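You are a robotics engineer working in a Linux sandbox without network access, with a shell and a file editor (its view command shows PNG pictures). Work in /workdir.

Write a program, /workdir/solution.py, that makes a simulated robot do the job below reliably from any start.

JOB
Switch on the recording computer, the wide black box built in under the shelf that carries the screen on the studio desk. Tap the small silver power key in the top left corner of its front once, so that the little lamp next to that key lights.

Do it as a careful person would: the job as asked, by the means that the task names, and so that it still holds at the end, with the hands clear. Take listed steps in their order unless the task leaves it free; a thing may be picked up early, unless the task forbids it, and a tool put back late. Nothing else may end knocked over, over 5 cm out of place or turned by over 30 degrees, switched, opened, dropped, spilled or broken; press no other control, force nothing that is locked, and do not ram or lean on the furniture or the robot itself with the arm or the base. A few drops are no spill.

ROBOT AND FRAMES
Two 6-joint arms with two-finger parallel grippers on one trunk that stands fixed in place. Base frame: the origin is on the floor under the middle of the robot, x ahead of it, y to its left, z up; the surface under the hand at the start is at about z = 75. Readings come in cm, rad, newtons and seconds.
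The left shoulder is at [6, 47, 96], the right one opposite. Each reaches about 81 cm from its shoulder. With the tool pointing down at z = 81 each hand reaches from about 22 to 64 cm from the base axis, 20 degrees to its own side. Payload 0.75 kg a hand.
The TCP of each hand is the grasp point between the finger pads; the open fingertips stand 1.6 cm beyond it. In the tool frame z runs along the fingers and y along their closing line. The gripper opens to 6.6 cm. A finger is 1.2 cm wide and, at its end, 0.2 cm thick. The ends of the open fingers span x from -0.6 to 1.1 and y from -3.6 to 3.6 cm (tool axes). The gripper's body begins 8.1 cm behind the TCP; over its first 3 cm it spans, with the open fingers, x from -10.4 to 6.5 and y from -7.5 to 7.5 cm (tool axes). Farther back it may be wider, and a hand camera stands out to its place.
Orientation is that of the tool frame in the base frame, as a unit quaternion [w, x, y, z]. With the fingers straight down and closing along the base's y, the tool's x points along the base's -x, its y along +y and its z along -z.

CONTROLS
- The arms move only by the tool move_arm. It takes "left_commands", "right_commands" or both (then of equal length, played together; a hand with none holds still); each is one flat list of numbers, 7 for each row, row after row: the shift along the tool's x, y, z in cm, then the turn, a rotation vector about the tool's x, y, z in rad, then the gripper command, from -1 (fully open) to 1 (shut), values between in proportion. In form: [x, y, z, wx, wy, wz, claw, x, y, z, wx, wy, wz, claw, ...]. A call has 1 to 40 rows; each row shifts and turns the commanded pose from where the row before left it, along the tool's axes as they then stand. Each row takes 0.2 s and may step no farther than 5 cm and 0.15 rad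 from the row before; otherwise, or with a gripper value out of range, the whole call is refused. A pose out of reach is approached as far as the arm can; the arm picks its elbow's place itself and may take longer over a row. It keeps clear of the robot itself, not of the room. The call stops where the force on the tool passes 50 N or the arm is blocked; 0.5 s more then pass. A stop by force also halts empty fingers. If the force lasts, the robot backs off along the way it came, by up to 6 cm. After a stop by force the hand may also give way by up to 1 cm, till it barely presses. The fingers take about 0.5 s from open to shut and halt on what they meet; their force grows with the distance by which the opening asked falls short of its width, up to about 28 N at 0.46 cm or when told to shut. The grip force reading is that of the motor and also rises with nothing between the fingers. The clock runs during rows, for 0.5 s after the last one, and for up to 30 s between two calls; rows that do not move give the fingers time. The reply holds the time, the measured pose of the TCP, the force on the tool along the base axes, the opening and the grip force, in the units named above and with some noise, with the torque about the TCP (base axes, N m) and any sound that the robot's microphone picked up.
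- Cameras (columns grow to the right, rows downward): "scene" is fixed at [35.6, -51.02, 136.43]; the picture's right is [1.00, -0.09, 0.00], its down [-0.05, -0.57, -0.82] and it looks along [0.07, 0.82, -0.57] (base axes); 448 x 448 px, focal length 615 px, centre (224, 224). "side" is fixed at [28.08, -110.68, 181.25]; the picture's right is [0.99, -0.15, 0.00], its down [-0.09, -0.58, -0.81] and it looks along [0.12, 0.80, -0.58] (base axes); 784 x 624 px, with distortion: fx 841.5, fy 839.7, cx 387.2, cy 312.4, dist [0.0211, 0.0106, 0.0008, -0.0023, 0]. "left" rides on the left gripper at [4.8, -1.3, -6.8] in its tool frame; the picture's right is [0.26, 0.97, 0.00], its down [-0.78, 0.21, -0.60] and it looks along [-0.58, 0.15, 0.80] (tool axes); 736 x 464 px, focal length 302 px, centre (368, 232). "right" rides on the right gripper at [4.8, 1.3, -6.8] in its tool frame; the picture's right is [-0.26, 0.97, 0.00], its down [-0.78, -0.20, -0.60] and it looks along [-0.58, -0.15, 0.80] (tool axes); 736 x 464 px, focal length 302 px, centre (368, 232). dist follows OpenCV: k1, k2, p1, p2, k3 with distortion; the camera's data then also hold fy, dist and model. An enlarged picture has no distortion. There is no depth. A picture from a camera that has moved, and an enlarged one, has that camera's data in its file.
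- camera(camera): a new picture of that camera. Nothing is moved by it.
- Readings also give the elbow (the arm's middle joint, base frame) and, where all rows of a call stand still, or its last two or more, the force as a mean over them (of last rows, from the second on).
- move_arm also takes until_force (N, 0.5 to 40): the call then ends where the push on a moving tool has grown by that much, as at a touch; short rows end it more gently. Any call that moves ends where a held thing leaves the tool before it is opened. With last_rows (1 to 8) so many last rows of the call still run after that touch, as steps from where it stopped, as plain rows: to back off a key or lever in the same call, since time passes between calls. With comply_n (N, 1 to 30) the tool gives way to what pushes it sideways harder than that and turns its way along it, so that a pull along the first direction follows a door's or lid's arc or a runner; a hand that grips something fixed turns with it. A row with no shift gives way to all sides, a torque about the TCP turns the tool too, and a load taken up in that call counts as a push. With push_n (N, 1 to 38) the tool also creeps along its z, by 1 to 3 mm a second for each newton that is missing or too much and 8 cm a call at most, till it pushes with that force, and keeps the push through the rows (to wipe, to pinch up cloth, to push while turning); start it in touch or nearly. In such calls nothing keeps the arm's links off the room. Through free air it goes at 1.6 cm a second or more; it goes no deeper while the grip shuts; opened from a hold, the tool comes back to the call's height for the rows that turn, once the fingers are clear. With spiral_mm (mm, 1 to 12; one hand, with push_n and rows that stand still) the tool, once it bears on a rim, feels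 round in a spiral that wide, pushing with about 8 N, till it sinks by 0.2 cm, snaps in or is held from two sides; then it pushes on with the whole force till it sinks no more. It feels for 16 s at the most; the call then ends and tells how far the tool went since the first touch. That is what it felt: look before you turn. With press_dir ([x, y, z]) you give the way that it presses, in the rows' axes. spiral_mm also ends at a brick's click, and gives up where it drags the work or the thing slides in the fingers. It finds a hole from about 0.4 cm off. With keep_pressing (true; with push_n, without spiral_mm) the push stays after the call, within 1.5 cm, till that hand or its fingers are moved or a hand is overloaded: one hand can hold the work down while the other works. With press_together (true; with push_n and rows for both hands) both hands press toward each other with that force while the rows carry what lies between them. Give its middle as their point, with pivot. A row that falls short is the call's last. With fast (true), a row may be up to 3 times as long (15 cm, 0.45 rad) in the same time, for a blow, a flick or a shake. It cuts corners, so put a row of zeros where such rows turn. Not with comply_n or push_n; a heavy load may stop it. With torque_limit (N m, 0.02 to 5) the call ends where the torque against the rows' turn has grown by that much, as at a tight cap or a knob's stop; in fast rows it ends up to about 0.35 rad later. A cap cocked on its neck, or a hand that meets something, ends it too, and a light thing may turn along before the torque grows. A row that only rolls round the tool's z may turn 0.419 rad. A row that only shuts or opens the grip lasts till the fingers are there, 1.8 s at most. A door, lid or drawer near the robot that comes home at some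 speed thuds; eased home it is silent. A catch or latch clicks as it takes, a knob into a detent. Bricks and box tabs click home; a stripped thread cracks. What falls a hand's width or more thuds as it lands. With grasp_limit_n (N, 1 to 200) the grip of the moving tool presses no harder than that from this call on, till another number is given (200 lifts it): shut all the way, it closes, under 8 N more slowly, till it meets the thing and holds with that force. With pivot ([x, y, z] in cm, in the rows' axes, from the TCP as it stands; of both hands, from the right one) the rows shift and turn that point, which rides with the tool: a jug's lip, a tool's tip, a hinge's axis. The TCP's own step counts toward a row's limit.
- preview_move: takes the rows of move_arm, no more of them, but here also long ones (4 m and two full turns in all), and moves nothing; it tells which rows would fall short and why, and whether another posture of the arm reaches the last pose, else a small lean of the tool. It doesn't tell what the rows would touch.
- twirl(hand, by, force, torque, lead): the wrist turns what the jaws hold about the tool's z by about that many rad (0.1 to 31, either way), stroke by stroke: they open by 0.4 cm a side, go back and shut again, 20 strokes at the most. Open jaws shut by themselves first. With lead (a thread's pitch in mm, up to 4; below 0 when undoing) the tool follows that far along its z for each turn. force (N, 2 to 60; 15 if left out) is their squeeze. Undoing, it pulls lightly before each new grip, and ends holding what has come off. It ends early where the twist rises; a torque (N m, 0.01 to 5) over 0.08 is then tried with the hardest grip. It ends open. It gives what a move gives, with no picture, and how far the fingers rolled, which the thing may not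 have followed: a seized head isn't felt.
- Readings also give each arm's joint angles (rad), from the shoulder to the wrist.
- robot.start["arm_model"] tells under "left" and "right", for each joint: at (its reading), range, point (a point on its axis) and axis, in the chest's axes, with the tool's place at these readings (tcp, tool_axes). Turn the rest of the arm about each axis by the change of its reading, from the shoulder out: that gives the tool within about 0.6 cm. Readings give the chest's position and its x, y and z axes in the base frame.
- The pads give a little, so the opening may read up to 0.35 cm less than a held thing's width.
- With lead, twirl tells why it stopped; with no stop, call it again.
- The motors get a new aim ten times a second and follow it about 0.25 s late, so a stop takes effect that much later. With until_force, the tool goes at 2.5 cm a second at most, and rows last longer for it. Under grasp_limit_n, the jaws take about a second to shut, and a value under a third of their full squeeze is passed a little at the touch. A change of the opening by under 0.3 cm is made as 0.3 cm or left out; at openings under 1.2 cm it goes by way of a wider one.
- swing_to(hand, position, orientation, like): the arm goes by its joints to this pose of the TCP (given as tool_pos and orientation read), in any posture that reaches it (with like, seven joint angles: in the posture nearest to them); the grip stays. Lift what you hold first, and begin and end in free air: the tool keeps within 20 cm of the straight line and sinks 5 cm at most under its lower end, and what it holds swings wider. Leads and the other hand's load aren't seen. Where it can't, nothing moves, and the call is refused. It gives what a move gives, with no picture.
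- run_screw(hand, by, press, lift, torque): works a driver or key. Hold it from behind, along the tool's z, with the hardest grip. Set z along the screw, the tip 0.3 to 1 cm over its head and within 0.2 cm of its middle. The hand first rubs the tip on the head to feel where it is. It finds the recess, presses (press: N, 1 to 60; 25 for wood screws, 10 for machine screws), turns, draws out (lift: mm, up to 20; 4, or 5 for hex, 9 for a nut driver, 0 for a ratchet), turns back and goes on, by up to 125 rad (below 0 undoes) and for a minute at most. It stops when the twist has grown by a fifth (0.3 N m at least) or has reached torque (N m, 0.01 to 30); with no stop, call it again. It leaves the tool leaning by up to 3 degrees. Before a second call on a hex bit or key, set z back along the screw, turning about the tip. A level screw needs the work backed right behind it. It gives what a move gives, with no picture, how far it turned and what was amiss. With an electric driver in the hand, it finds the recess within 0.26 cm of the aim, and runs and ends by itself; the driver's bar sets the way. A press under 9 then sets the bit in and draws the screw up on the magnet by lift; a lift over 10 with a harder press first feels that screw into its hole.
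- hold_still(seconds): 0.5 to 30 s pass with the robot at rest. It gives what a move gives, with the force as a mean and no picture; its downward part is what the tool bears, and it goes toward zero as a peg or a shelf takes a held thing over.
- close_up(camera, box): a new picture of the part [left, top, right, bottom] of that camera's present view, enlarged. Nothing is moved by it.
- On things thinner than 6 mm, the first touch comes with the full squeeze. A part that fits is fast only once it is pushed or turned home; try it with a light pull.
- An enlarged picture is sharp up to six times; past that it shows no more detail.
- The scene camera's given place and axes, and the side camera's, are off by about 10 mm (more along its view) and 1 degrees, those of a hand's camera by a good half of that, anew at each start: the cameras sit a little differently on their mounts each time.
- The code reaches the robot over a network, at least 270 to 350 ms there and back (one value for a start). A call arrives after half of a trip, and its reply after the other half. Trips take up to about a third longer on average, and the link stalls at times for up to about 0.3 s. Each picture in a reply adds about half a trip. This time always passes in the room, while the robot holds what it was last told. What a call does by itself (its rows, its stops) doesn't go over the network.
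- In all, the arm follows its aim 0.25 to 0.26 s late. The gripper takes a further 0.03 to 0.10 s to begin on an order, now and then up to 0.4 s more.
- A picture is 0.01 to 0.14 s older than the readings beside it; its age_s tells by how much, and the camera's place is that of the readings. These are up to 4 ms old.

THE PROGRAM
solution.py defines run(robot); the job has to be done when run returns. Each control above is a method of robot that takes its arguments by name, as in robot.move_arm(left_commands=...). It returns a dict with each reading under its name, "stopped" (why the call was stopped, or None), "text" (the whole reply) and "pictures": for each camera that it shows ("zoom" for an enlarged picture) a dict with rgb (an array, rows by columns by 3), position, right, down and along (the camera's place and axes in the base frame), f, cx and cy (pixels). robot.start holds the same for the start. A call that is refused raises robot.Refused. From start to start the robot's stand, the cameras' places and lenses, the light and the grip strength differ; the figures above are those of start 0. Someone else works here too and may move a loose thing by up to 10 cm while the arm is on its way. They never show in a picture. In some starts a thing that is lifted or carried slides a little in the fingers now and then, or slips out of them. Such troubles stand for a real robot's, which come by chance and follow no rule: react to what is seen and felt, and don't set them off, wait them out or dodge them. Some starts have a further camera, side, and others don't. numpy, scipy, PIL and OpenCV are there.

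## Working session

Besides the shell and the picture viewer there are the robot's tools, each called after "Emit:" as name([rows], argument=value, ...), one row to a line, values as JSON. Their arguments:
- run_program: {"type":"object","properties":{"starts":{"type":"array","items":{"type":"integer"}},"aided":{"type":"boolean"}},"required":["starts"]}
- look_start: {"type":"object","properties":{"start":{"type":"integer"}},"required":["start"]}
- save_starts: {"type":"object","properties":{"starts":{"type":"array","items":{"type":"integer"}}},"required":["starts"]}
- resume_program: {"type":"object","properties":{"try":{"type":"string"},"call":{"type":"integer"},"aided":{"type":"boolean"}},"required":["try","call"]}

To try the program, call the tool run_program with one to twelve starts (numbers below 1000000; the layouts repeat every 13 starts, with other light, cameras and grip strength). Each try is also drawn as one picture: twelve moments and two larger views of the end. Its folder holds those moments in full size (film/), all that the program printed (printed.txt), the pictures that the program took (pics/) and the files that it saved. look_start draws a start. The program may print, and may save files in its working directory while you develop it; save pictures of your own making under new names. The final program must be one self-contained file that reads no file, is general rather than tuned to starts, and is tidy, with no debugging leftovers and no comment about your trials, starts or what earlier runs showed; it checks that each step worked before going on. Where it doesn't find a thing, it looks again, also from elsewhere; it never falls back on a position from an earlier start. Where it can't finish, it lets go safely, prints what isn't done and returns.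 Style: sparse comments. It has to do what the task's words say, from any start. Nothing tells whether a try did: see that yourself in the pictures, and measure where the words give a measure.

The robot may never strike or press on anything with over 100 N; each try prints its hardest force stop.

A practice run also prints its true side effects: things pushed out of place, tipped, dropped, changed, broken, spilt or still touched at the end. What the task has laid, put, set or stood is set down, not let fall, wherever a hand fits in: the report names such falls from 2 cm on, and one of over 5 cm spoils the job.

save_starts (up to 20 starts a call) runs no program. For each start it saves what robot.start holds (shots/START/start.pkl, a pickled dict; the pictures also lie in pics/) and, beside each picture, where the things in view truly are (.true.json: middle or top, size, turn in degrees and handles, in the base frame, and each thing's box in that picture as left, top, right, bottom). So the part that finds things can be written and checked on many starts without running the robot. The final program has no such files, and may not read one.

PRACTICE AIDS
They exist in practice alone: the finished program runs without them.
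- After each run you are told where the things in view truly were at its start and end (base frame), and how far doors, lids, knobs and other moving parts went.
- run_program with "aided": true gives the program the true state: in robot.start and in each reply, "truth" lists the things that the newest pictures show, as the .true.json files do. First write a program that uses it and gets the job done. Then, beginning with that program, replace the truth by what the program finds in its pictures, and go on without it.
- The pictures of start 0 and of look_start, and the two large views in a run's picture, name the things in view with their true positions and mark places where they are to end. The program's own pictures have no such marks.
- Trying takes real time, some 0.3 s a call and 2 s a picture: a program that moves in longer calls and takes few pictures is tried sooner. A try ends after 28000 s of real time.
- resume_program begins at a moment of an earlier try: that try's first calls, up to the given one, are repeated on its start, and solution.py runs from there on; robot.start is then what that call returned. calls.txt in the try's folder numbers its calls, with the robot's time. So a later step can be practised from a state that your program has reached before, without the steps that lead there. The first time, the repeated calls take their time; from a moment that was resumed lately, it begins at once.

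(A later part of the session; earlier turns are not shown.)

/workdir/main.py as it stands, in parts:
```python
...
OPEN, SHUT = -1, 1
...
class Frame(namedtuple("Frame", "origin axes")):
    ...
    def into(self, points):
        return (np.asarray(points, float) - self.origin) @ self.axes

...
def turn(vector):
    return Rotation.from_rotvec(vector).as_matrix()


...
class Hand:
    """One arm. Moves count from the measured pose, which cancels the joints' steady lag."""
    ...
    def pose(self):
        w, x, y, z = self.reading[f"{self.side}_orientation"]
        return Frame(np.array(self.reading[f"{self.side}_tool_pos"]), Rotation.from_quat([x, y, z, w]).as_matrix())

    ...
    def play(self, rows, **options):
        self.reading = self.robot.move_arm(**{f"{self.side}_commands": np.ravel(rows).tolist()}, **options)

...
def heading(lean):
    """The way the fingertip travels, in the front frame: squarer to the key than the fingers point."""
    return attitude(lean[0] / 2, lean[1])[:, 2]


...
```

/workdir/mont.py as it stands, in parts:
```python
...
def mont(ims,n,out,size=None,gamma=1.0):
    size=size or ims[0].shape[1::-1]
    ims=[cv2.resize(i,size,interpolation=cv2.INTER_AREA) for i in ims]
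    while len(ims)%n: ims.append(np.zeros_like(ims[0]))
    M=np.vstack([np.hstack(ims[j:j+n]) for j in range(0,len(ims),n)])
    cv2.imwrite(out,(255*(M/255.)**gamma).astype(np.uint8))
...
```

```bash
cd /workdir && cat main.py && cat dev.py
```

```text
"""Switch on the recording computer by tapping its power key with the shut fingers.

Lengths are in cm. The front frame has its origin on the key's face, x into the box,
y to the left and z up.
"""
from collections import namedtuple
from itertools import product

import cv2
import numpy as np
from scipy.optimize import least_squares
from scipy.spatial.transform import Rotation

PLATE = 0.7
# Small marks on the computer's front: their middle in the front frame, width and height.
MARKS = {
    "key": ((0.05, 0.0, 0.0), (1.8, 1.3)),
    "key label": ((PLATE, 0.1, -1.2), (2.0, 0.5)),
    "lamp": ((0.55, -2.95, 0.3), (0.65, 0.65)),
    "upper screw": ((PLATE, 3.0, 2.9), (0.5, 0.5)),
    "lower screw": ((PLATE, 3.0, -8.0), (0.5, 0.5)),
    "switch label": ((PLATE, -7.95, -2.9), (0.85, 0.5)),
    "switch lamp": ((0.55, -10.45, -4.0), (0.65, 0.65)),
    "gain label": ((PLATE, -16.0, -2.45), (1.8, 0.4)),
    "monitor label": ((PLATE, -23.5, -2.45), (1.8, 0.4)),
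    "phones label": ((PLATE, -31.0, -2.45), (1.8, 0.4)),
    "far screw": ((PLATE, -43.0, -8.0), (0.5, 0.5)),
}
# Boxes (x, y and z spans) to keep off: shelf, screen foot, shelf wall, plate, other controls, desk.
FURNITURE = [
    ((-1.6, 20), (-50, 7), (4.6, 6.6)),
    ((2.5, 20), (-50, -4), (6.6, 8)),
    ((-1.6, 20), (5, 7), (-10, 5)),
    ((PLATE, 20), (-50, 5), (-10, 5)),
    ((-3, 1), (-34, -6.5), (-7, -2.5)),
    ((-40, 20), (-50, 20), (-12, -8)),
]
# The desk microphone's radius by height.
MICROPHONE = np.array([(-9.5, 5), (-8, 5), (-7.9, 0.75), (4.9, 0.75), (5, 1.25), (8.1, 1.25),
                       (8.2, 2.2), (12.5, 3.5), (18.4, 2)])
# The shut hand in tool axes: finger roots, rail, motor, camera bracket.
HAND_BOXES = [
    ((-2.3, 2.8), (-2.9, 2.9), (-8.1, -4.4)),
    ((-2.6, 1.6), (-7.5, 7.5), (-10, -8)),
    ((-3.6, 3.0), (-4.0, 4.0), (-14, -8)),
    ((-11.5, -6.2), (-2.3, 2.3), (-13.6, -8.6)),
]
FINGER_CORNER = np.array([0.85, 0.0, 1.6])
TIP = np.array([0.15, 0.0, 1.6])
OPEN, SHUT = -1, 1


class Trouble(Exception):
    """A step did not work."""


class Frame(namedtuple("Frame", "origin axes")):
    def out(self, points):
        return np.asarray(points, float) @ self.axes.T + self.origin

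    def into(self, points):
        return (np.asarray(points, float) - self.origin) @ self.axes

    @property
    def yaw(self):
        return np.degrees(np.arctan2(self.axes[1, 0], self.axes[0, 0]))


class View(namedtuple("View", "rgb frame f centre")):
    def project(self, points):
        local = self.frame.into(points)
        return local[..., :2] / np.maximum(local[..., 2:], 1e-3) * self.f + self.centre

    def flatten(self, points):
        """The picture's colours at a grid of points, and which of them are in the picture."""
        pixels = self.project(points)
        inside = ((pixels >= 0) & (pixels <= np.array(self.rgb.shape[1::-1]) - 1)).all(-1)
        return sample(self.rgb, pixels), inside


def turn(vector):
    return Rotation.from_rotvec(vector).as_matrix()


def upright(origin, yaw):
    return Frame(np.asarray(origin, float), turn([0, 0, np.radians(yaw)]))


def grid(xs, ys, zs):
    return np.stack(np.meshgrid(xs, ys, zs, indexing="ij"), -1).squeeze()


def blur(image, sigma):
    return cv2.GaussianBlur(image, (0, 0), sigma)


def log_light(image):
    return np.log(image.astype(np.float32) + 12)


def sample(image, pixels):
    pixels = np.clip(pixels, -1, 2000).astype(np.float32)
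    return cv2.remap(image, pixels, None, cv2.INTER_LINEAR, borderMode=cv2.BORDER_REPLICATE)


def sketch_front(step):
    """A rough drawing of the front as seen from above, and the place of its first pixel."""
    points = grid(0, np.arange(-36, 6, step), np.arange(-12, 3, step))
    y, z = points[..., 1], points[..., 2]
    light = (z < -9.3) | (y > 4.8)
    light |= (abs(y) < 0.9) & (abs(z + 0.5) < 0.9)
    light |= (abs(y + 8) < 0.5) & (abs(z + 5.5) < 2)
    for knob in (-16, -23.5, -31):
        light |= np.hypot((y - knob) / 1.3, (z + 4.9) / 1.8) < 1
    return blur(light.astype(np.float32), 1), points[0, 0]


def search_front(view):
    """The upright front frame whose drawing matches the view best, and how well it does."""
    step = 0.3
    sketch, corner = sketch_front(step)
    light = view._replace(rgb=blur(log_light(view.rgb.mean(2)), 0.8))
    ys, zs = np.arange(-70, 45, step), np.arange(68, 93, step) - view.frame.origin[2]

    def match(distance, yaw):
        ahead = upright(view.frame.origin, yaw)
        flat, inside = light.flatten(ahead.out(grid(distance, ys, zs)))
        flat[~inside] = flat[inside].mean() if inside.any() else 0
        scores = cv2.matchTemplate(flat, sketch, cv2.TM_CCOEFF_NORMED)
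        i, j = np.unravel_index(scores.argmax(), scores.shape)
        return scores[i, j], distance, yaw, ahead.out([distance - PLATE, ys[i], zs[j]] - corner)

    def best(distances, yaws):
        return max((match(d, a) for d in distances for a in yaws), key=lambda m: m[0])

    _, distance, yaw, _ = best(np.arange(20, 56, 2), np.arange(-20, 21, 5))
    score, _, yaw, key = best(distance + np.arange(-2, 2.1, 0.5), yaw + np.arange(-4.5, 5, 1.5))
    return upright(key, yaw), score


def find_spots(view, front):
    """What stands out on the plate: rows of y, z, width and height."""
    step = 0.05
    ys, zs = np.arange(-47, 8, step), np.arange(-12, 7, step)
    flat, inside = view.flatten(front.out(grid(PLATE, ys, zs)))
    light = flat.max(2)
    contrast = blur(log_light(light), 0.8) - log_light(cv2.medianBlur(light, 61))
    rim = cv2.dilate((~inside).astype(np.uint8), np.ones((5, 5))) > 0
    spots = []
    for level in (0.25, 0.4, 0.6, 0.9):
        mask = cv2.morphologyEx((contrast > level).astype(np.uint8), cv2.MORPH_CLOSE, np.ones((5, 1)))
        count, labels, boxes, _ = cv2.connectedComponentsWithStats(mask)
        for z, y, height, width, area in boxes[np.setdiff1d(np.arange(1, count), labels[rim])]:
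            if area > max(20, 0.4 * width * height):
                spots.append([y + (width - 1) / 2, z + (height - 1) / 2, width, height])
    return np.reshape(spots, (-1, 4)) * step + [ys[0], zs[0], 0, 0]


def match_marks(view, front, reach, slack):
    """Pixels of the marks, under the shift of up to reach that explains most of them."""
    spots = find_spots(view, front)
    eye = front.into(view.frame.origin)
    options = {}
    for name, (place, size) in MARKS.items():
        expected = (eye + (place - eye) * (PLATE - eye[0]) / (place[0] - eye[0]))[1:]
        pixel = np.linalg.norm(place - eye) / view.f
        misfit = (abs(spots[:, 2:] - size) / (0.08 + 0.12 * np.array(size) + 1.5 * pixel)).max(1)
        shifts = spots[:, :2] - expected
        fits = (misfit < 1) & (np.linalg.norm(shifts, axis=1) < reach)
        if fits.any():
            options[name] = shifts[fits], misfit[fits], spots[fits, :2]
    best, most = {}, 0
    for shift in [shift for shifts, _, _ in options.values() for shift in shifts]:
        found, score = {}, 0
        for name, (shifts, misfit, places) in options.items():
            cost = (np.linalg.norm(shifts - shift, axis=1) / slack) ** 2 + 0.4 * misfit
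            if cost.min() < 1:
                found[name] = places[cost.argmin()]
                score += 1.5 - cost.min()
        if score > most:
            best, most = found, score
    return {name: view.project(front.out([PLATE, *place])) for name, place in best.items()}


def fit_front(view, guess, doubt, play):
    """Fit the front frame to the marks in view; the guess may be off by doubt cm and play degrees."""
    def moved(x):
        return Frame(guess.origin + x[:3], turn(x[3:]) @ guess.axes)

    def errors(x, found):
        return view.project(moved(x).out([MARKS[name][0] for name in found])) - list(found.values())

    def residuals(x, found):
        return np.r_[errors(x, found).ravel() / 0.6, 2 * x[:3] / doubt, x[3:] / np.radians(play)]

    x = np.zeros(6)
    for reach, slack in ((doubt, min(doubt / 2, 1.0)), (0.8, 0.6), (0.5, 0.4)):
        found = match_marks(view, moved(x), reach, slack)
        if len(found) < 2:
            return guess, {}
        x = least_squares(residuals, x, loss="soft_l1", args=(found,)).x
    good = np.linalg.norm(errors(x, found), axis=1) < 1.8
    return moved(x), {name: found[name] for name, ok in zip(found, good) if ok}


def finger_outline(width):
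    """Points on the fingers' edges in the tool frame, and the edges' directions there."""
    points, directions = [], []
    for side in (-1, 1):
        corner = FINGER_CORNER + [0, side * (width / 2 - 0.05), 0]
        edges = [(corner + [0, side * 0.08, 0], [0.56, side * 1.07, -2.6], 14)]
        if width > 1:
            edges += [(corner, [-1.04, 0, 0], 6), (corner - [1.04, 0, 0], [-0.24, 0, -2.6], 12)]
        for start, run, count in edges:
            points += list(start + np.outer((np.arange(count) + 0.7) / (count + 0.4), run))
            directions += [run] * count
    return np.array(points), np.array(directions)


def fit_mount(shots):
    """The camera's true frame on the hand, and the share of the fingers' outline that agrees.

    shots holds (view, opening) pairs whose views carry the nominal frame in tool axes.
    """
    nominal = shots[0][0].frame
    outlines = [(view, blur(log_light(view.rgb), 1), *finger_outline(width)) for view, width in shots]

    def moved(x):
        return Frame(nominal.origin + x[:3], nominal.axes @ turn(x[3:]))

    def trace(view, points, directions):
        pixels = view.project(points)
        along = view.project(points + 0.01 * directions) - pixels
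        return pixels, along[..., ::-1] * [1, -1] / np.linalg.norm(along, axis=-1, keepdims=True)

    def step_across(light, pixels, across):
        return np.linalg.norm(sample(light, pixels + across) - sample(light, pixels - across), axis=-1)

    def support(shifts):
        total = 0
        for view, light, points, directions in outlines:
            pixels, normals = trace(view, points - shifts[:, None], directions)
            total += np.tanh(step_across(light, pixels, 2.5 * normals) / 0.4).sum(1)
        return total

    def residuals(x, edges):
        gaps = [((view._replace(frame=moved(x)).project(points) - seen) * normals).sum(1)
                for view, points, seen, normals in edges]
        return np.concatenate(gaps + [x[3:] / 0.015])

    sideways = np.arange(-2, 2.01, 0.1)
    shifts = grid(sideways, sideways, np.arange(-2.7, 2.71, 0.3)).reshape(-1, 3) @ nominal.axes.T
    scores = np.concatenate([support(part) for part in np.array_split(shifts, 20)])
    x = np.r_[shifts[scores.argmax()], 0, 0, 0]
    for span in (6, 4, 3):
        offsets = np.arange(-span, span + 0.1, 0.25)[:, None]
        edges = []
        for view, light, points, directions in outlines:
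            pixels, normals = trace(view._replace(frame=moved(x)), points, directions)
            steps = step_across(light, pixels[:, None] + offsets * normals[:, None], normals[:, None])
            edges.append((view, points, pixels + offsets[steps.argmax(1)] * normals, normals))
        fit = least_squares(residuals, x, loss="cauchy", f_scale=0.5, args=(edges,))
        x = fit.x
    return moved(x), np.mean(abs(fit.fun) < 1)


def find_microphone(view, front):
    """Where the microphone's dark foot and stem stand in the front frame, and how well they show."""
    light = view._replace(rgb=blur(log_light(view.rgb.mean(2)), 0.8))
    places = grid(np.arange(-26, 2, 0.25), np.arange(-14, 22, 0.25), 0)
    sight = (places - front.into(view.frame.origin)) * [1, 1, 0]
    across = np.cross(sight, [0, 0, 1]) / (np.linalg.norm(sight, axis=-1, keepdims=True) + 1e-6)

    def darker(inner, outer):
        (a, seen_a), (b, seen_b) = (light.flatten(front.out(places + p)) for p in (inner, outer))
        return np.tanh((b - a) / 0.4) * (seen_a & seen_b)

    spokes = [np.array([np.cos(a), np.sin(a), 0]) for a in np.arange(24) * np.pi / 12]
    foot = np.mean([darker(4 * s - [0, 0, 8.7], 6.2 * s - [0, 0, 8.7]) for s in spokes], 0)
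    stem = np.mean([np.minimum(*(darker([0, 0, z], s * across + [0, 0, z]) for s in (-1.3, 1.3)))
                    for z in range(-4, 5)], 0)
    scores = blur(0.65 * foot + 0.35 * stem, 1.5)
    return places.reshape(-1, 3)[scores.argmax(), :2], scores.max()



def attitude(yaw, pitch, roll=0):
    """Tool axes for fingers turned left by yaw and down by pitch, in degrees."""
    return Rotation.from_euler("ZYZ", [yaw, 90 + pitch, roll], degrees=True).as_matrix()


def hand_points(side):
    camera_y = (0.0, 2.6) if side == "right" else (-2.6, 0.0)
    boxes = HAND_BOXES + [((3, 6.6), camera_y, (-9, -6.2))]
    return np.vstack([grid(*(np.linspace(*span, 5) for span in box)).reshape(-1, 3) for box in boxes])


def clearance(points, microphone):
    """Least distance of points in the front frame from the furniture and the microphone."""
    gaps = [np.linalg.norm(points - np.clip(points, *np.transpose(box)), axis=1).min() for box in FURNITURE]
    heights = np.arange(MICROPHONE[0, 0], MICROPHONE[-1, 0], 0.5)
    outside = np.linalg.norm(points[:, :2] - microphone, axis=1)[:, None] - np.interp(heights, *MICROPHONE.T)
    return min(*gaps, np.hypot(np.maximum(outside, 0), points[:, 2:] - heights).min())


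def spare_reach(model, chest, tip, axes):
    """How much farther the forearm could stretch, with the upper arm leaning out to its stop."""
    shoulder, elbow, wrist = (np.array(model["point"][i]) for i in (1, 3, 5))
    upper = turn(np.multiply(model["axis"][1], model["range"][1][1] - model["at"][1])) @ (elbow - shoulder)
    wanted = chest.into(tip - axes[:, 2] * (np.linalg.norm(model["tcp"] - wrist) + TIP[2])) - shoulder
    needed = np.hypot(np.hypot(*wanted[:2]) - np.hypot(*upper[:2]), wanted[2] - upper[2])
    return np.linalg.norm(wrist - elbow) - needed



def rows_between(start, goal, grip, step):
    spin = Rotation.from_matrix(start.axes.T @ goal.axes).as_rotvec()
    shift = goal.origin - start.origin
    count = int(np.ceil(max(np.linalg.norm(shift) / step, np.linalg.norm(spin) / 0.08, 1)))
    return [[*(shift / count) @ start.axes @ turn(spin * i / count), *spin / count, grip] for i in range(count)]


def tip_at(point, axes):
    return Frame(np.asarray(point, float) - axes @ TIP, axes)


class Hand:
    """One arm. Moves count from the measured pose, which cancels the joints' steady lag."""

    def __init__(self, robot, side):
        self.robot, self.side = robot, side
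        self.reading = robot.start
        self.grip = OPEN
        self.mount = None

    @property
    def pose(self):
        w, x, y, z = self.reading[f"{self.side}_orientation"]
        return Frame(np.array(self.reading[f"{self.side}_tool_pos"]), Rotation.from_quat([x, y, z, w]).as_matrix())

    @property
    def tip(self):
        return self.pose.out(TIP)

    def play(self, rows, **options):
        self.reading = self.robot.move_arm(**{f"{self.side}_commands": np.ravel(rows).tolist()}, **options)

    def check(self, goal):
        if self.reading["stopped"] or np.linalg.norm(self.pose.origin - goal.origin) > 5:
            raise Trouble(f"the {self.side} hand did not arrive ({self.reading['stopped'] or 'it fell short'})")

    def move(self, goal, step=2.5):
        self.play(rows_between(self.pose, goal, self.grip, step))
        self.check(goal)

    def swing(self, goal):
        x, y, z, w = Rotation.from_matrix(goal.axes).as_quat().tolist()
        straight_wrist = list(self.reading[f"{self.side}_joint angles"][:4]) + [0, 0, 0]
        self.reading = self.robot.swing_to(hand=self.side, position=goal.origin.tolist(),
                                           orientation=[w, x, y, z], like=straight_wrist)
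        self.check(goal)

    def set_grip(self, grip):
        self.grip = grip
        self.play([[0] * 6 + [grip]] * 2)

    def look(self):
        picture = self.robot.camera(camera=self.side)["pictures"][self.side]
        if self.mount is None:
            axes = Rotation.from_matrix(np.column_stack([picture[k] for k in ("right", "down", "along")]))
            frame = Frame(np.array(picture["position"]), axes.as_matrix())
        else:
            frame = Frame(self.pose.out(self.mount.origin), self.pose.axes @ self.mount.axes)
        return View(picture["rgb"], frame, picture["f"], np.array([picture["cx"], picture["cy"]]) - 0.5)

    def calibrate(self):
        """Find the camera's true seat from the outline of the fingers, open and then shut."""
        self.mount, shots = None, []
        for grip in (OPEN, SHUT):
            self.set_grip(grip)
            view = self.look()
            on_hand = Frame(self.pose.into(view.frame.origin), self.pose.axes.T @ view.frame.axes)
            shots.append((view._replace(frame=on_hand), self.reading[f"{self.side}_width"]))
        mount, agreement = fit_mount(shots)
        if agreement > 0.65 and shots[-1][1] < 0.3:
            self.mount = mount


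def survey(hands):
    """Look over the desk, from one place after another, for the front and the microphone."""
    for side, yaw, pitch, height in (("right", 20, 48, 100), ("right", 5, 52, 105), ("right", 40, 45, 98),
                                     ("left", -20, 48, 100), ("right", -20, 48, 100), ("left", 10, 48, 100)):
        hand = hands[side]
        hand.grip = SHUT
        hand.move(Frame(np.array([34, hand.pose.origin[1], height]), attitude(yaw, pitch)))
        view = hand.look()
        front, marks = fit_front(view, search_front(view)[0], 9.5, 4)
        if len(marks) >= 6:
            microphone, certainty = find_microphone(view, front)
            if certainty > 0.35:
                return front, microphone
    raise Trouble("the computer's front and the microphone before it were not found")


def heading(lean):
    """The way the fingertip travels, in the front frame: squarer to the key than the fingers point."""
    return attitude(lean[0] / 2, lean[1])[:, 2]


def choose_lean(hand, front, microphone):
    """The attitude that best shares out room and reach for this hand, and its cost."""
    start = hand.robot.start
    chest = Frame(np.array(start["chest position"]), np.transpose(start["chest axes"]))
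    body = hand_points(hand.side) - TIP

    def cost(lean):
        axes = attitude(*lean)
        reach = spare_reach(start["arm_model"][hand.side], chest, front.origin, front.axes @ axes)
        if reach < 0:
            return np.inf
        room = min(clearance(body @ axes.T + depth * heading(lean), microphone) for depth in (0.4, -2.5, -6))
        return np.exp(-room / 0.6) + np.exp((0.9 - reach) / 0.6) + 0.0004 * lean[2]

    return min((cost(lean), lean) for lean in product(range(4, 41, 2), (10, 15, 20), range(0, 76, 15)))


def stand_ready(hand, hands, front):
    """Draw both hands back, park the idle one and calibrate the other over the bare desk."""
    desk = upright(front.origin, front.yaw)
    down = attitude(desk.yaw, 88)
    for each in hands.values():
        each.move(Frame(desk.out([-28, desk.into(each.pose.origin)[1], 16]), down))
    idle = hands["left" if hand.side == "right" else "right"]
    aside = desk.into(idle.pose.origin)[1]
    idle.move(Frame(desk.out([-28, max(aside, 24) if idle.side == "left" else min(aside, -38), 20]), down))
    for aside in (-8, -12, -4):
        hand.move(Frame(desk.out([-28, aside, 11]), down))
        hand.calibrate()
        if hand.mount is not None:
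            return
    raise Trouble("the fingertips were not made out in the hand's camera")


def step_to(hand, front, lean, gap, reach, play):
    """Bring the tip to gap before the key, look, and return the view and the corrected front."""
    hand.move(tip_at(front.out(-gap * heading(lean)), front.axes @ attitude(*lean)), step=0.8)
    for _ in range(2):
        view = hand.look()
        fitted, marks = fit_front(view, front, reach, play)
        if len(marks) >= (4 if gap > 10 else 2):
            return view, fitted
    raise Trouble("the key was lost from sight")


def tap(hand, front, lean, force):
    way = front.axes @ heading(lean)
    axes = hand.pose.axes
    hand.move(tip_at(front.origin - 1.3 * way, axes), step=0.4)
    deep = tip_at(front.origin + 1.2 * way, hand.pose.axes)
    press = rows_between(hand.pose, deep, SHUT, 0.13)
    # Joint friction makes the hand sink as it turns back, so the release also lifts.
    release = rows_between(deep, deep._replace(origin=deep.origin - 4 * way + [0, 0, 1]), SHUT, 1.6)
    hand.play(press + release, until_force=force, last_rows=len(release))


def run(robot):
    hands = {side: Hand(robot, side) for side in ("right", "left")}
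    front, microphone = survey(hands)
    (cost, lean), side = min((choose_lean(hand, front, microphone), side) for side, hand in hands.items())
    hand = hands[side]
    stand_ready(hand, hands, front)
    front = upright(front.origin, front.yaw)
    hand.swing(tip_at(front.out([-18, -5, 6]), front.axes @ attitude(lean[0], 22, lean[2])))
    front, marks = fit_front(hand.look(), front, 5, 4)
    cost, lean = choose_lean(hand, front, microphone)
    for gap in (13, 9, 6, 3.5):
        view, front = step_to(hand, front, lean, gap, *((2.5, 2) if gap > 10 else (0.8, 0.7)))
    tap(hand, front, lean, 7)
    view, front = step_to(hand, front, lean, 14, 2.5, 2)
    robot.hold_still(seconds=3)
    hand.look()


import pickle, time
np.set_printoptions(precision=2, suppress=True, linewidth=200)
_run = run
LOG, TXT = [], []
def say(*a): TXT.append(' '.join(str(x) for x in a))
def wrap(name, show):
    f = globals()[name]
    def g(*a, **k):
        t = time.process_time(); r = f(*a, **k)
        say(name, show(a, r), f'{time.process_time()-t:.1f}s')
        if name in ('fit_front', 'fit_mount', 'find_microphone', 'search_front', 'lamp_glow'): LOG.append((name, plain(a), plain(r)))
        return r
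    globals()[name] = g
def plain(x):
    return [plain(y) for y in x] if isinstance(x, (tuple, list)) else x
CUR = {}
def _ff(a, r):
    CUR['front'] = r[0]; h = CUR['hand']
    return f"key {r[0].origin} d {r[0].origin-a[1].origin} rot {np.degrees(Rotation.from_matrix(r[0].axes).as_rotvec())} tip {r[0].into(h.tip)} " + ''.join('x' if n in r[1] else '.' for n in MARKS)
wrap('fit_front', _ff)
wrap('search_front', lambda a, r: r[0].origin if isinstance(r[0], Frame) else r[0])
wrap('fit_mount', lambda a, r: f'{r[0].origin} {r[1]:.2f}')
wrap('find_microphone', lambda a, r: r)
wrap('choose_lean', lambda a, r: (a[0].side, r))
if 'lamp_glow' in globals(): wrap('lamp_glow', lambda a, r: r)
_look, _play, _swing = Hand.look, Hand.play, Hand.swing
def look(self):
    CUR['hand'] = self; return _look(self)
def tell(self, tag):
    r, s = self.reading, self.side
    say('   ', tag, s, r['clock'], 'tip', CUR['front'].into(self.tip) if 'front' in CUR else self.tip, 'F', r[s+'_contact_force'], np.array(r[s+'_joint angles']), r['stopped'],
        [l for l in r['text'].split('\n') if not l.startswith(('left', 'right', 'chest', 'clock'))])
def play(self, rows, **o):
    _play(self, rows, **o); tell(self, f'TAP{len(rows)}' if o else 'move')
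def swing(self, g):
    _swing(self, g); tell(self, 'swing')
Hand.look, Hand.play, Hand.swing = look, play, swing
def run(robot):
    try: _run(robot)
    finally:
        pickle.dump(LOG, open('log.pkl', 'wb')); open('log.txt', 'w').write('\n'.join(TXT)+'\n')
```

```bash
cd /workdir && ls runs/004_start0 runs/004_start0/pics && cat runs/004_start3/log.txt | cut -c1-400 && cat mont.py
```

```text
runs/004_start0:
calls.txt
film
film.png
log.pkl
log.txt
pics
printed.txt
solution.py

runs/004_start0/pics:
000_left.json
000_left.png
000_right.json
000_right.png
000_scene.json
000_scene.png
000_side.json
000_side.png
002_right.json
002_right.png
010_right.json
010_right.png
012_right.json
012_right.png
015_right.json
015_right.png
017_right.json
017_right.png
020_right.json
020_right.png
022_right.json
022_right.png
024_right.json
024_right.png
030_right.json
030_right.png
032_right.json
032_right.png
    move right 3.0 tip [35.05 -8.06 97.95] F [7.4, 15.1, 0.3] [ 1.14  0.13  0.    1.8  -0.71  0.81  1.19] None []
search_front [61.09  7.28 86.9 ] 0.5s
fit_front key [64.22  8.41 84.91] d [ 3.13  1.14 -1.99] rot [-3.99 -4.54  5.39] tip [-29.55 -14.66  14.29] ..xxxxxxxxx 0.2s
find_microphone (array([-9.25,  7.25]), np.float32(0.80489135)) 0.1s
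choose_lean ('right', (inf, (4, 10, 0))) 0.0s
choose_lean ('left', (np.float64(0.33131189243537623), (4, 20, 75))) 0.1s
    move right 7.2 tip [-27.16 -15.21  16.56] F [-13.8, -17.0, -7.7] [ 0.9   0.46  0.    1.05 -0.03  1.57  0.79] None []
    move left 8.7 tip [-26.94  10.06  17.96] F [2.0, -1.4, 6.7] [ 0.81  0.18  0.    1.48 -0.02  1.45  0.91] None []
    move right 11.6 tip [-26.34 -38.97  16.69] F [13.0, 7.3, 1.5] [ 0.42  0.05  0.    1.58 -0.    1.5   0.33] None []
    move left 14.3 tip [-27.11  -7.97  11.11] F [-5.9, 9.2, -0.5] [ 1.01  1.    0.    0.26 -0.03  1.85  1.1 ] None []
    move left 15.6 tip [-27.21  -7.84  10.66] F [-5.7, 8.8, -0.7] [ 1.01  1.02  0.    0.25 -0.03  1.86  1.1 ] None []
    move left 17.9 tip [-27.34  -7.65   9.31] F [-2.2, 2.9, -4.7] [ 1.01  1.03  0.    0.28 -0.04  1.85  1.1 ] None []
fit_mount [ 4.59 -1.11 -7.42] 0.93 0.4s
    swing left 21.3 tip [-17.75  -4.81   4.04] F [8.6, -22.3, -7.2] [ 1.16  0.88  0.    1.19 -1.3   1.2   0.61] None []
fit_front key [63.33  7.55 84.76] d [-0.88 -0.86 -0.15] rot [2.9  2.28 0.19] tip [-16.77  -5.16   2.78] xxxx.xx.... 0.2s
choose_lean ('left', (np.float64(0.20094230712974176), (6, 20, 75))) 0.2s
    move left 24.9 tip [-12.42  -0.91   4.62] F [9.9, -18.0, -6.7] [ 1.04  0.74  0.    1.39 -1.43  1.03  0.65] None []
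fit_front key [63.34  7.61 84.43] d [ 0.    0.06 -0.33] rot [2.86 2.54 0.06] tip [-12.45  -0.98   4.89] xxxx.xx.... 0.2s
    move left 27.9 tip [-8.48 -0.43  4.9 ] F [-10.6, 14.6, 4.3] [ 0.97  0.8   0.    1.3  -1.45  0.97  0.62] None []
fit_front key [63.27  7.84 84.3 ] d [-0.07  0.22 -0.12] rot [ 3.16  2.62 -0.16] tip [-8.42 -0.65  5.03] xxxx.x..... 0.2s
    move left 30.8 tip [-5.63 -0.38  2.06] F [-12.9, 14.6, 4.8] [ 0.93  0.9   0.    1.2  -1.46  0.94  0.59] None []
fit_front key [63.17  7.65 84.33] d [-0.1  -0.19  0.03] rot [ 3.42  2.71 -0.38] tip [-5.54 -0.2   2.02] xx.x....... 0.2s
    move left 33.0 tip [-3.28 -0.18  1.25] F [-14.5, 15.5, 5.1] [ 0.89  0.96  0.    1.11 -1.45  0.91  0.54] None []
fit_front key [63.1   7.68 84.37] d [-0.07  0.03  0.04] rot [ 3.6   2.83 -0.64] tip [-3.21 -0.22  1.2 ] .x.x....... 0.2s
    move left 35.8 tip [-1.14 -0.14  0.34] F [-15.4, 16.9, 5.6] [ 0.86  1.02  0.    1.02 -1.43  0.89  0.49] None []
    TAP22 left 39.3 tip [-4.17 -0.08  1.12] F [14.5, -16.6, -8.4] [ 0.9   0.94  0.    1.15 -1.44  0.92  0.53] None ['a touch in row 7; it went on from row 20']
    move left 42.8 tip [-13.14  -0.77   5.18] F [10.9, -15.7, -7.5] [ 1.05  0.72  0.    1.43 -1.43  1.04  0.65] None []
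fit_front key [63.4   7.52 84.4 ] d [ 0.3  -0.16  0.03] rot [3.15 2.73 0.19] tip [-13.44  -0.47   5.14] xxxx.xx.... 0.2s
import sys,cv2,numpy as np
def mont(ims,n,out,size=None,gamma=1.0):
    size=size or ims[0].shape[1::-1]
    ims=[cv2.resize(i,size,interpolation=cv2.INTER_AREA) for i in ims]
    while len(ims)%n: ims.append(np.zeros_like(ims[0]))
    M=np.vstack([np.hstack(ims[j:j+n]) for j in range(0,len(ims),n)])
    cv2.imwrite(out,(255*(M/255.)**gamma).astype(np.uint8))
if __name__=='__main__':
    mont([cv2.imread(f) for f in sys.argv[3:]],int(sys.argv[1]),'pics/z.png',gamma=float(sys.argv[2]))
```

```bash
cd /workdir && ls runs/004_start3/pics runs/004_start4/pics | grep png | tr '\n' ' '; python mont.py 2 0.8 runs/004_start0/pics/017_right.png runs/004_start0/pics/024_right.png runs/004_start0/pics/030_right.png runs/004_start0/pics/032_right.png; cat runs/004_start0/printed.txt; tail -8 runs/004_start0/log.txt; tail -8 runs/004_start4/log.txt
```

```text
000_left.png 000_right.png 000_scene.png 000_side.png 002_right.png 010_left.png 012_left.png 015_left.png 017_left.png 020_left.png 022_left.png 025_left.png 030_left.png 033_left.png 000_left.png 000_right.png 000_scene.png 000_side.png 002_right.png 010_right.png 012_right.png 015_right.png 017_right.png 020_right.png 022_right.png 024_right.png 030_right.png 032_right.png     move right 29.9 tip [-5.56 -1.37  1.47] F [-12.6, -13.9, 5.1] [ 0.87  0.84  0.    1.42  0.68 -0.48  0.02] None []
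fit_front key [60.52  3.67 84.32] d [-0.01 -0.15  0.02] rot [0.87 2.5  3.87] tip [-5.54 -1.23  1.44] xxxx.xxx... 0.2s
    move right 32.1 tip [-3.4  -0.77  0.88] F [-14.7, -13.1, 8.1] [ 0.85  0.91  0.    1.31  0.71 -0.43 -0.02] None []
fit_front key [60.45  3.69 84.37] d [-0.08  0.02  0.05] rot [0.77 2.2  3.94] tip [-3.32 -0.79  0.86] xx.x.xxx... 0.2s
    move right 34.8 tip [-1.21 -0.24  0.24] F [-14.9, -15.1, 6.9] [ 0.83  0.98  0.    1.18  0.74 -0.38 -0.07] None []
    TAP22 right 39.1 tip [-3.68 -1.    0.26] F [15.3, 16.3, -9.6] [ 0.85  0.9   0.    1.32  0.71 -0.42 -0.02] None ['a touch in row 12; it went on from row 20', 'heard: click']
    move right 42.6 tip [-13.23  -3.32   4.06] F [11.0, 13.6, -8.7] [ 0.97  0.62  0.    1.77  0.7  -0.62  0.07] None []
fit_front key [60.58  3.94 84.23] d [ 0.13  0.25 -0.13] rot [0.97 0.89 3.49] tip [-13.26  -3.65   4.5 ] xxxxxxxxx.. 0.2s
    move right 28.5 tip [-5.25 -2.    1.98] F [-13.8, -7.8, 6.6] [ 0.81  0.9   0.    1.23  0.77 -0.22 -0.18] None []
fit_front key [63.74  4.67 84.06] d [-0.04  0.04  0.13] rot [-1.32  1.63 -2.77] tip [-5.22 -2.02  1.84] xxxxxxx.... 0.2s
    move right 30.5 tip [-3.1  -1.04  1.12] F [-14.1, -7.7, 8.6] [ 0.78  0.99  0.    1.07  0.9  -0.16 -0.32] None []
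fit_front key [63.76  4.7  84.18] d [0.02 0.03 0.13] rot [-1.03  1.43 -2.48] tip [-3.11 -1.05  1.01] xxxxxxx.... 0.2s
    move right 33.1 tip [-1.09 -0.39  0.39] F [-9.5, -4.3, 12.4] [ 0.77  1.07  0.    0.92  1.29 -0.12 -0.73] None []
    TAP22 right 37.3 tip [-3.94 -1.07  0.74] F [13.7, 8.8, -12.4] [ 0.79  0.97  0.    1.11  0.96 -0.16 -0.38] None ['a touch in row 11; it went on from row 20', 'heard: click']
    move right 40.7 tip [-12.29  -4.52   5.08] F [12.6, 12.7, -8.0] [ 0.88  0.65  0.    1.6   0.66 -0.35 -0.03] None []
fit_front key [63.77  4.69 83.77] d [ 0.01 -0.01 -0.41] rot [-1.38  1.42 -2.8 ] tip [-12.28  -4.63   5.47] xxxxxxxx... 0.2s
```

View /workdir/pics/z.png

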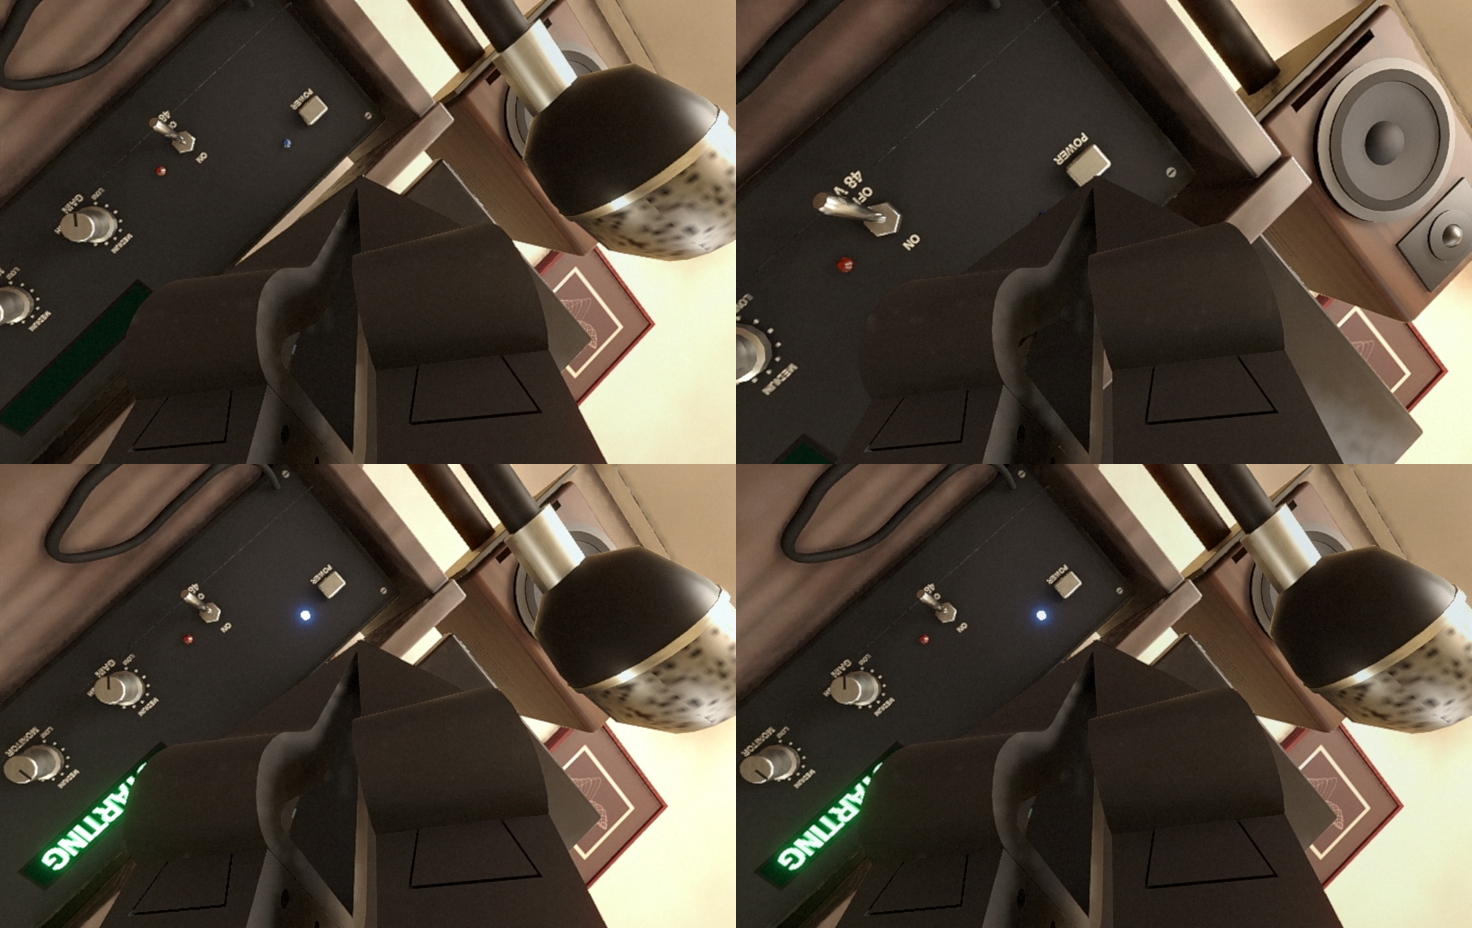

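```bash
cd /workdir && python mont.py 2 0.8 runs/004_start3/pics/022_left.png runs/004_start3/pics/025_left.png runs/004_start3/pics/033_left.png runs/004_start4/pics/032_right.png; cat runs/004_start3/calls.txt | cut -c1-200 | tail -12
```

```text
15 27.9 s move_arm
16 28.3 s camera
17 30.8 s move_arm
18 31.1 s camera
19 33.0 s move_arm
20 33.4 s camera
21 35.8 s move_arm
22 39.3 s move_arm
23 42.8 s move_arm
24 43.1 s camera
25 47.4 s hold_still
26 47.8 s camera
```

View /workdir/pics/z.png

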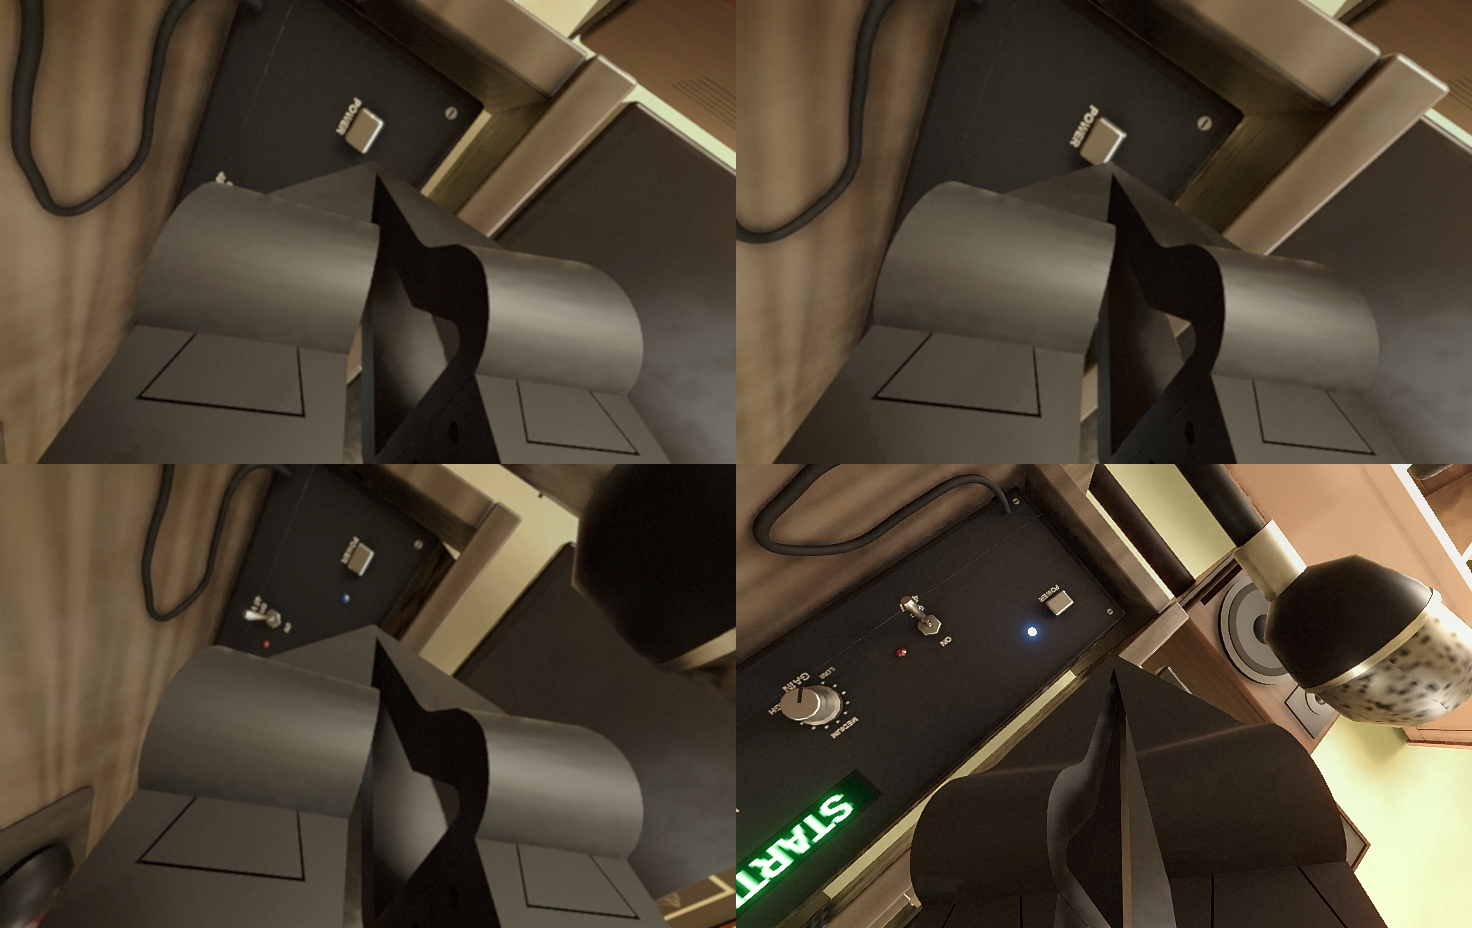

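```bash
cd /workdir && cat > t1.py <<'EOF'

def run(robot):
    np.set_printoptions(precision=2, suppress=True, linewidth=200)
    hand = Hand(robot, 'left'); hand.grip = SHUT
    front = Frame(np.array([63.1, 7.68, 84.37]), turn(np.radians([3.6, 2.83, -0.64])))
    lean = (6, 20, 75)
    way = front.axes @ heading(lean)
    for i in range(9):
        print(i, front.into(hand.tip), hand.reading['left_contact_force'], [l for l in hand.reading['text'].split('\n') if 'heard' in l])
        robot.close_up(camera='left', box=[280, 100, 480, 240])
        hand.play([[*(0.2 * way) @ hand.pose.axes, 0, 0, 0, 1]])
    hand.play([[*(-2 * way) @ hand.pose.axes, 0, 0, 0, 1]]*2)
EOF
cat main.py t1.py > solution.py
```

```text
(no output)
```

Emit:
resume_program(try="004_start3", call=21)

```text
start 3: the program ran to its end; ended at 52 s after 19 calls; force stops 1, the hardest at 50 N; side effects: none; picture: runs/005_start3/film.png
truly, at the start (base frame, cm): recording computer power button middle [62.7, 8.1, 84.0], slid to -0.0 (shut 0.0, open 0.3); desk microphone middle [52.9, 15.0, 88.4], turned 3.0 degrees; escape key middle [33.5, -28.8, 75.9], slid to -0.0 (shut 0.0, open 0.3); microphone lead middle [58.3, 3.6, 74.9]; recording computer phantom power switch middle [61.9, 0.0, 79.0], turned to -0.0 degrees (shut 0.0, open 50.0); space bar middle [34.5, -39.8, 75.9], slid to -0.0 (shut 0.0, open 0.3); recording computer gain knob middle [62.9, -8.0, 79.7], turned to 0.0 degrees (shut 0.0, open 270.0)
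truly, at the end (base frame, cm): recording computer power button middle [62.7, 8.1, 84.0], slid to -0.0 (shut 0.0, open 0.3); recording computer phantom power switch middle [61.9, 0.0, 79.0], turned to -0.0 degrees (shut 0.0, open 50.0); microphone lead middle [58.3, 3.6, 74.9]; desk microphone middle [52.9, 15.0, 88.4], turned 3.0 degrees; recording computer gain knob middle [62.9, -8.0, 79.7], turned to 0.0 degrees (shut 0.0, open 270.0); recording computer monitor knob middle [63.4, -15.4, 79.7], turned to 135.0 degrees (shut 0.0, open 270.0); escape key middle [33.5, -28.8, 75.9], slid to -0.0 (shut 0.0, open 0.3); space bar middle [34.5, -39.8, 75.9], slid to -0.0 (shut 0.0, open 0.3); trackball middle [51.3, -31.6, 76.6], turned -17.0 degrees; recording computer phones knob middle [63.8, -22.9, 79.7], turned to 135.0 degrees (shut 0.0, open 270.0); computer keyboard middle [40.1, -47.3, 75.4], turned -85.0 degrees; enter key middle [35.7, -52.7, 75.9], slid to -0.0 (shut 0.0, open 0.3); desk mat middle [44.6, -54.8, 74.6], turned 5.0 degrees; wide screen middle [78.2, -23.6, 112.0], turned -87.0 degrees
truly, parts that move: recording computer power button slides from 0 (shut) to 3 (open) mm: -0 at the start, -0 to 3 on the way, -0 at the end; escape key slides from 0 (shut) to 3 (open) mm: -0 at the start, -0 to -0 on the way, -0 at the end; recording computer phantom power switch turns from 0 (shut) to 50 (open) degrees: -0 at the start, -0 to -0 on the way, -0 at the end; space bar slides from 0 (shut) to 3 (open) mm: -0 at the start, -0 to -0 on the way, -0 at the end; recording computer gain knob turns from 0 (shut) to 270 (open) degrees: 0 at the start, 0 to 0 on the way, 0 at the end; recording computer monitor knob turns from 0 (shut) to 270 (open) degrees: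 135 at the start, 135 to 135 on the way, 135 at the end; recording computer phones knob turns from 0 (shut) to 270 (open) degrees: 135 at the start, 135 to 135 on the way, 135 at the end; enter key slides from 0 (shut) to 3 (open) mm: -0 at the start, -0 to -0 on the way, -0 at the end
0 [-1.13 -0.13  0.33] [-16.1, 17.2, 5.9] []
1 [-0.96 -0.13  0.25] [-15.3, 16.6, 6.2] []
2 [-0.72 -0.16  0.3 ] [-16.6, 16.5, 5.9] []
3 [-0.58 -0.1   0.23] [-16.9, 17.3, 6.7] []
4 [-0.53 -0.1   0.23] [-21.6, 19.2, 7.7] []
5 [-0.34 -0.09  0.22] [-23.4, 21.9, 9.2] ['heard: click']
6 [-0.21 -0.1   0.23] [-31.4, 26.3, 11.0] []
7 [-0.19 -0.11  0.21] [-35.4, 28.8, 13.5] []
8 [-0.41 -0.32 -0.03] [-1.5, -3.4, 1.8] []
```

```bash
cd /workdir && ls runs/005_start3/pics | grep png | tr '\n' ' '; python - <<'EOF'
import glob,cv2
from mont import mont
fs=sorted(glob.glob('runs/005_start3/pics/*zoom*.png'))
ims=[cv2.imread(f) for f in fs]
print(ims[0].shape)
mont(ims,3,'pics/z.png',size=(500,350),gamma=0.7)
EOF
```

```text
028_zoom.png 030_zoom.png 033_zoom.png 035_zoom.png 037_zoom.png 039_zoom.png 042_zoom.png 044_zoom.png 046_zoom.png (464, 736, 3)
```

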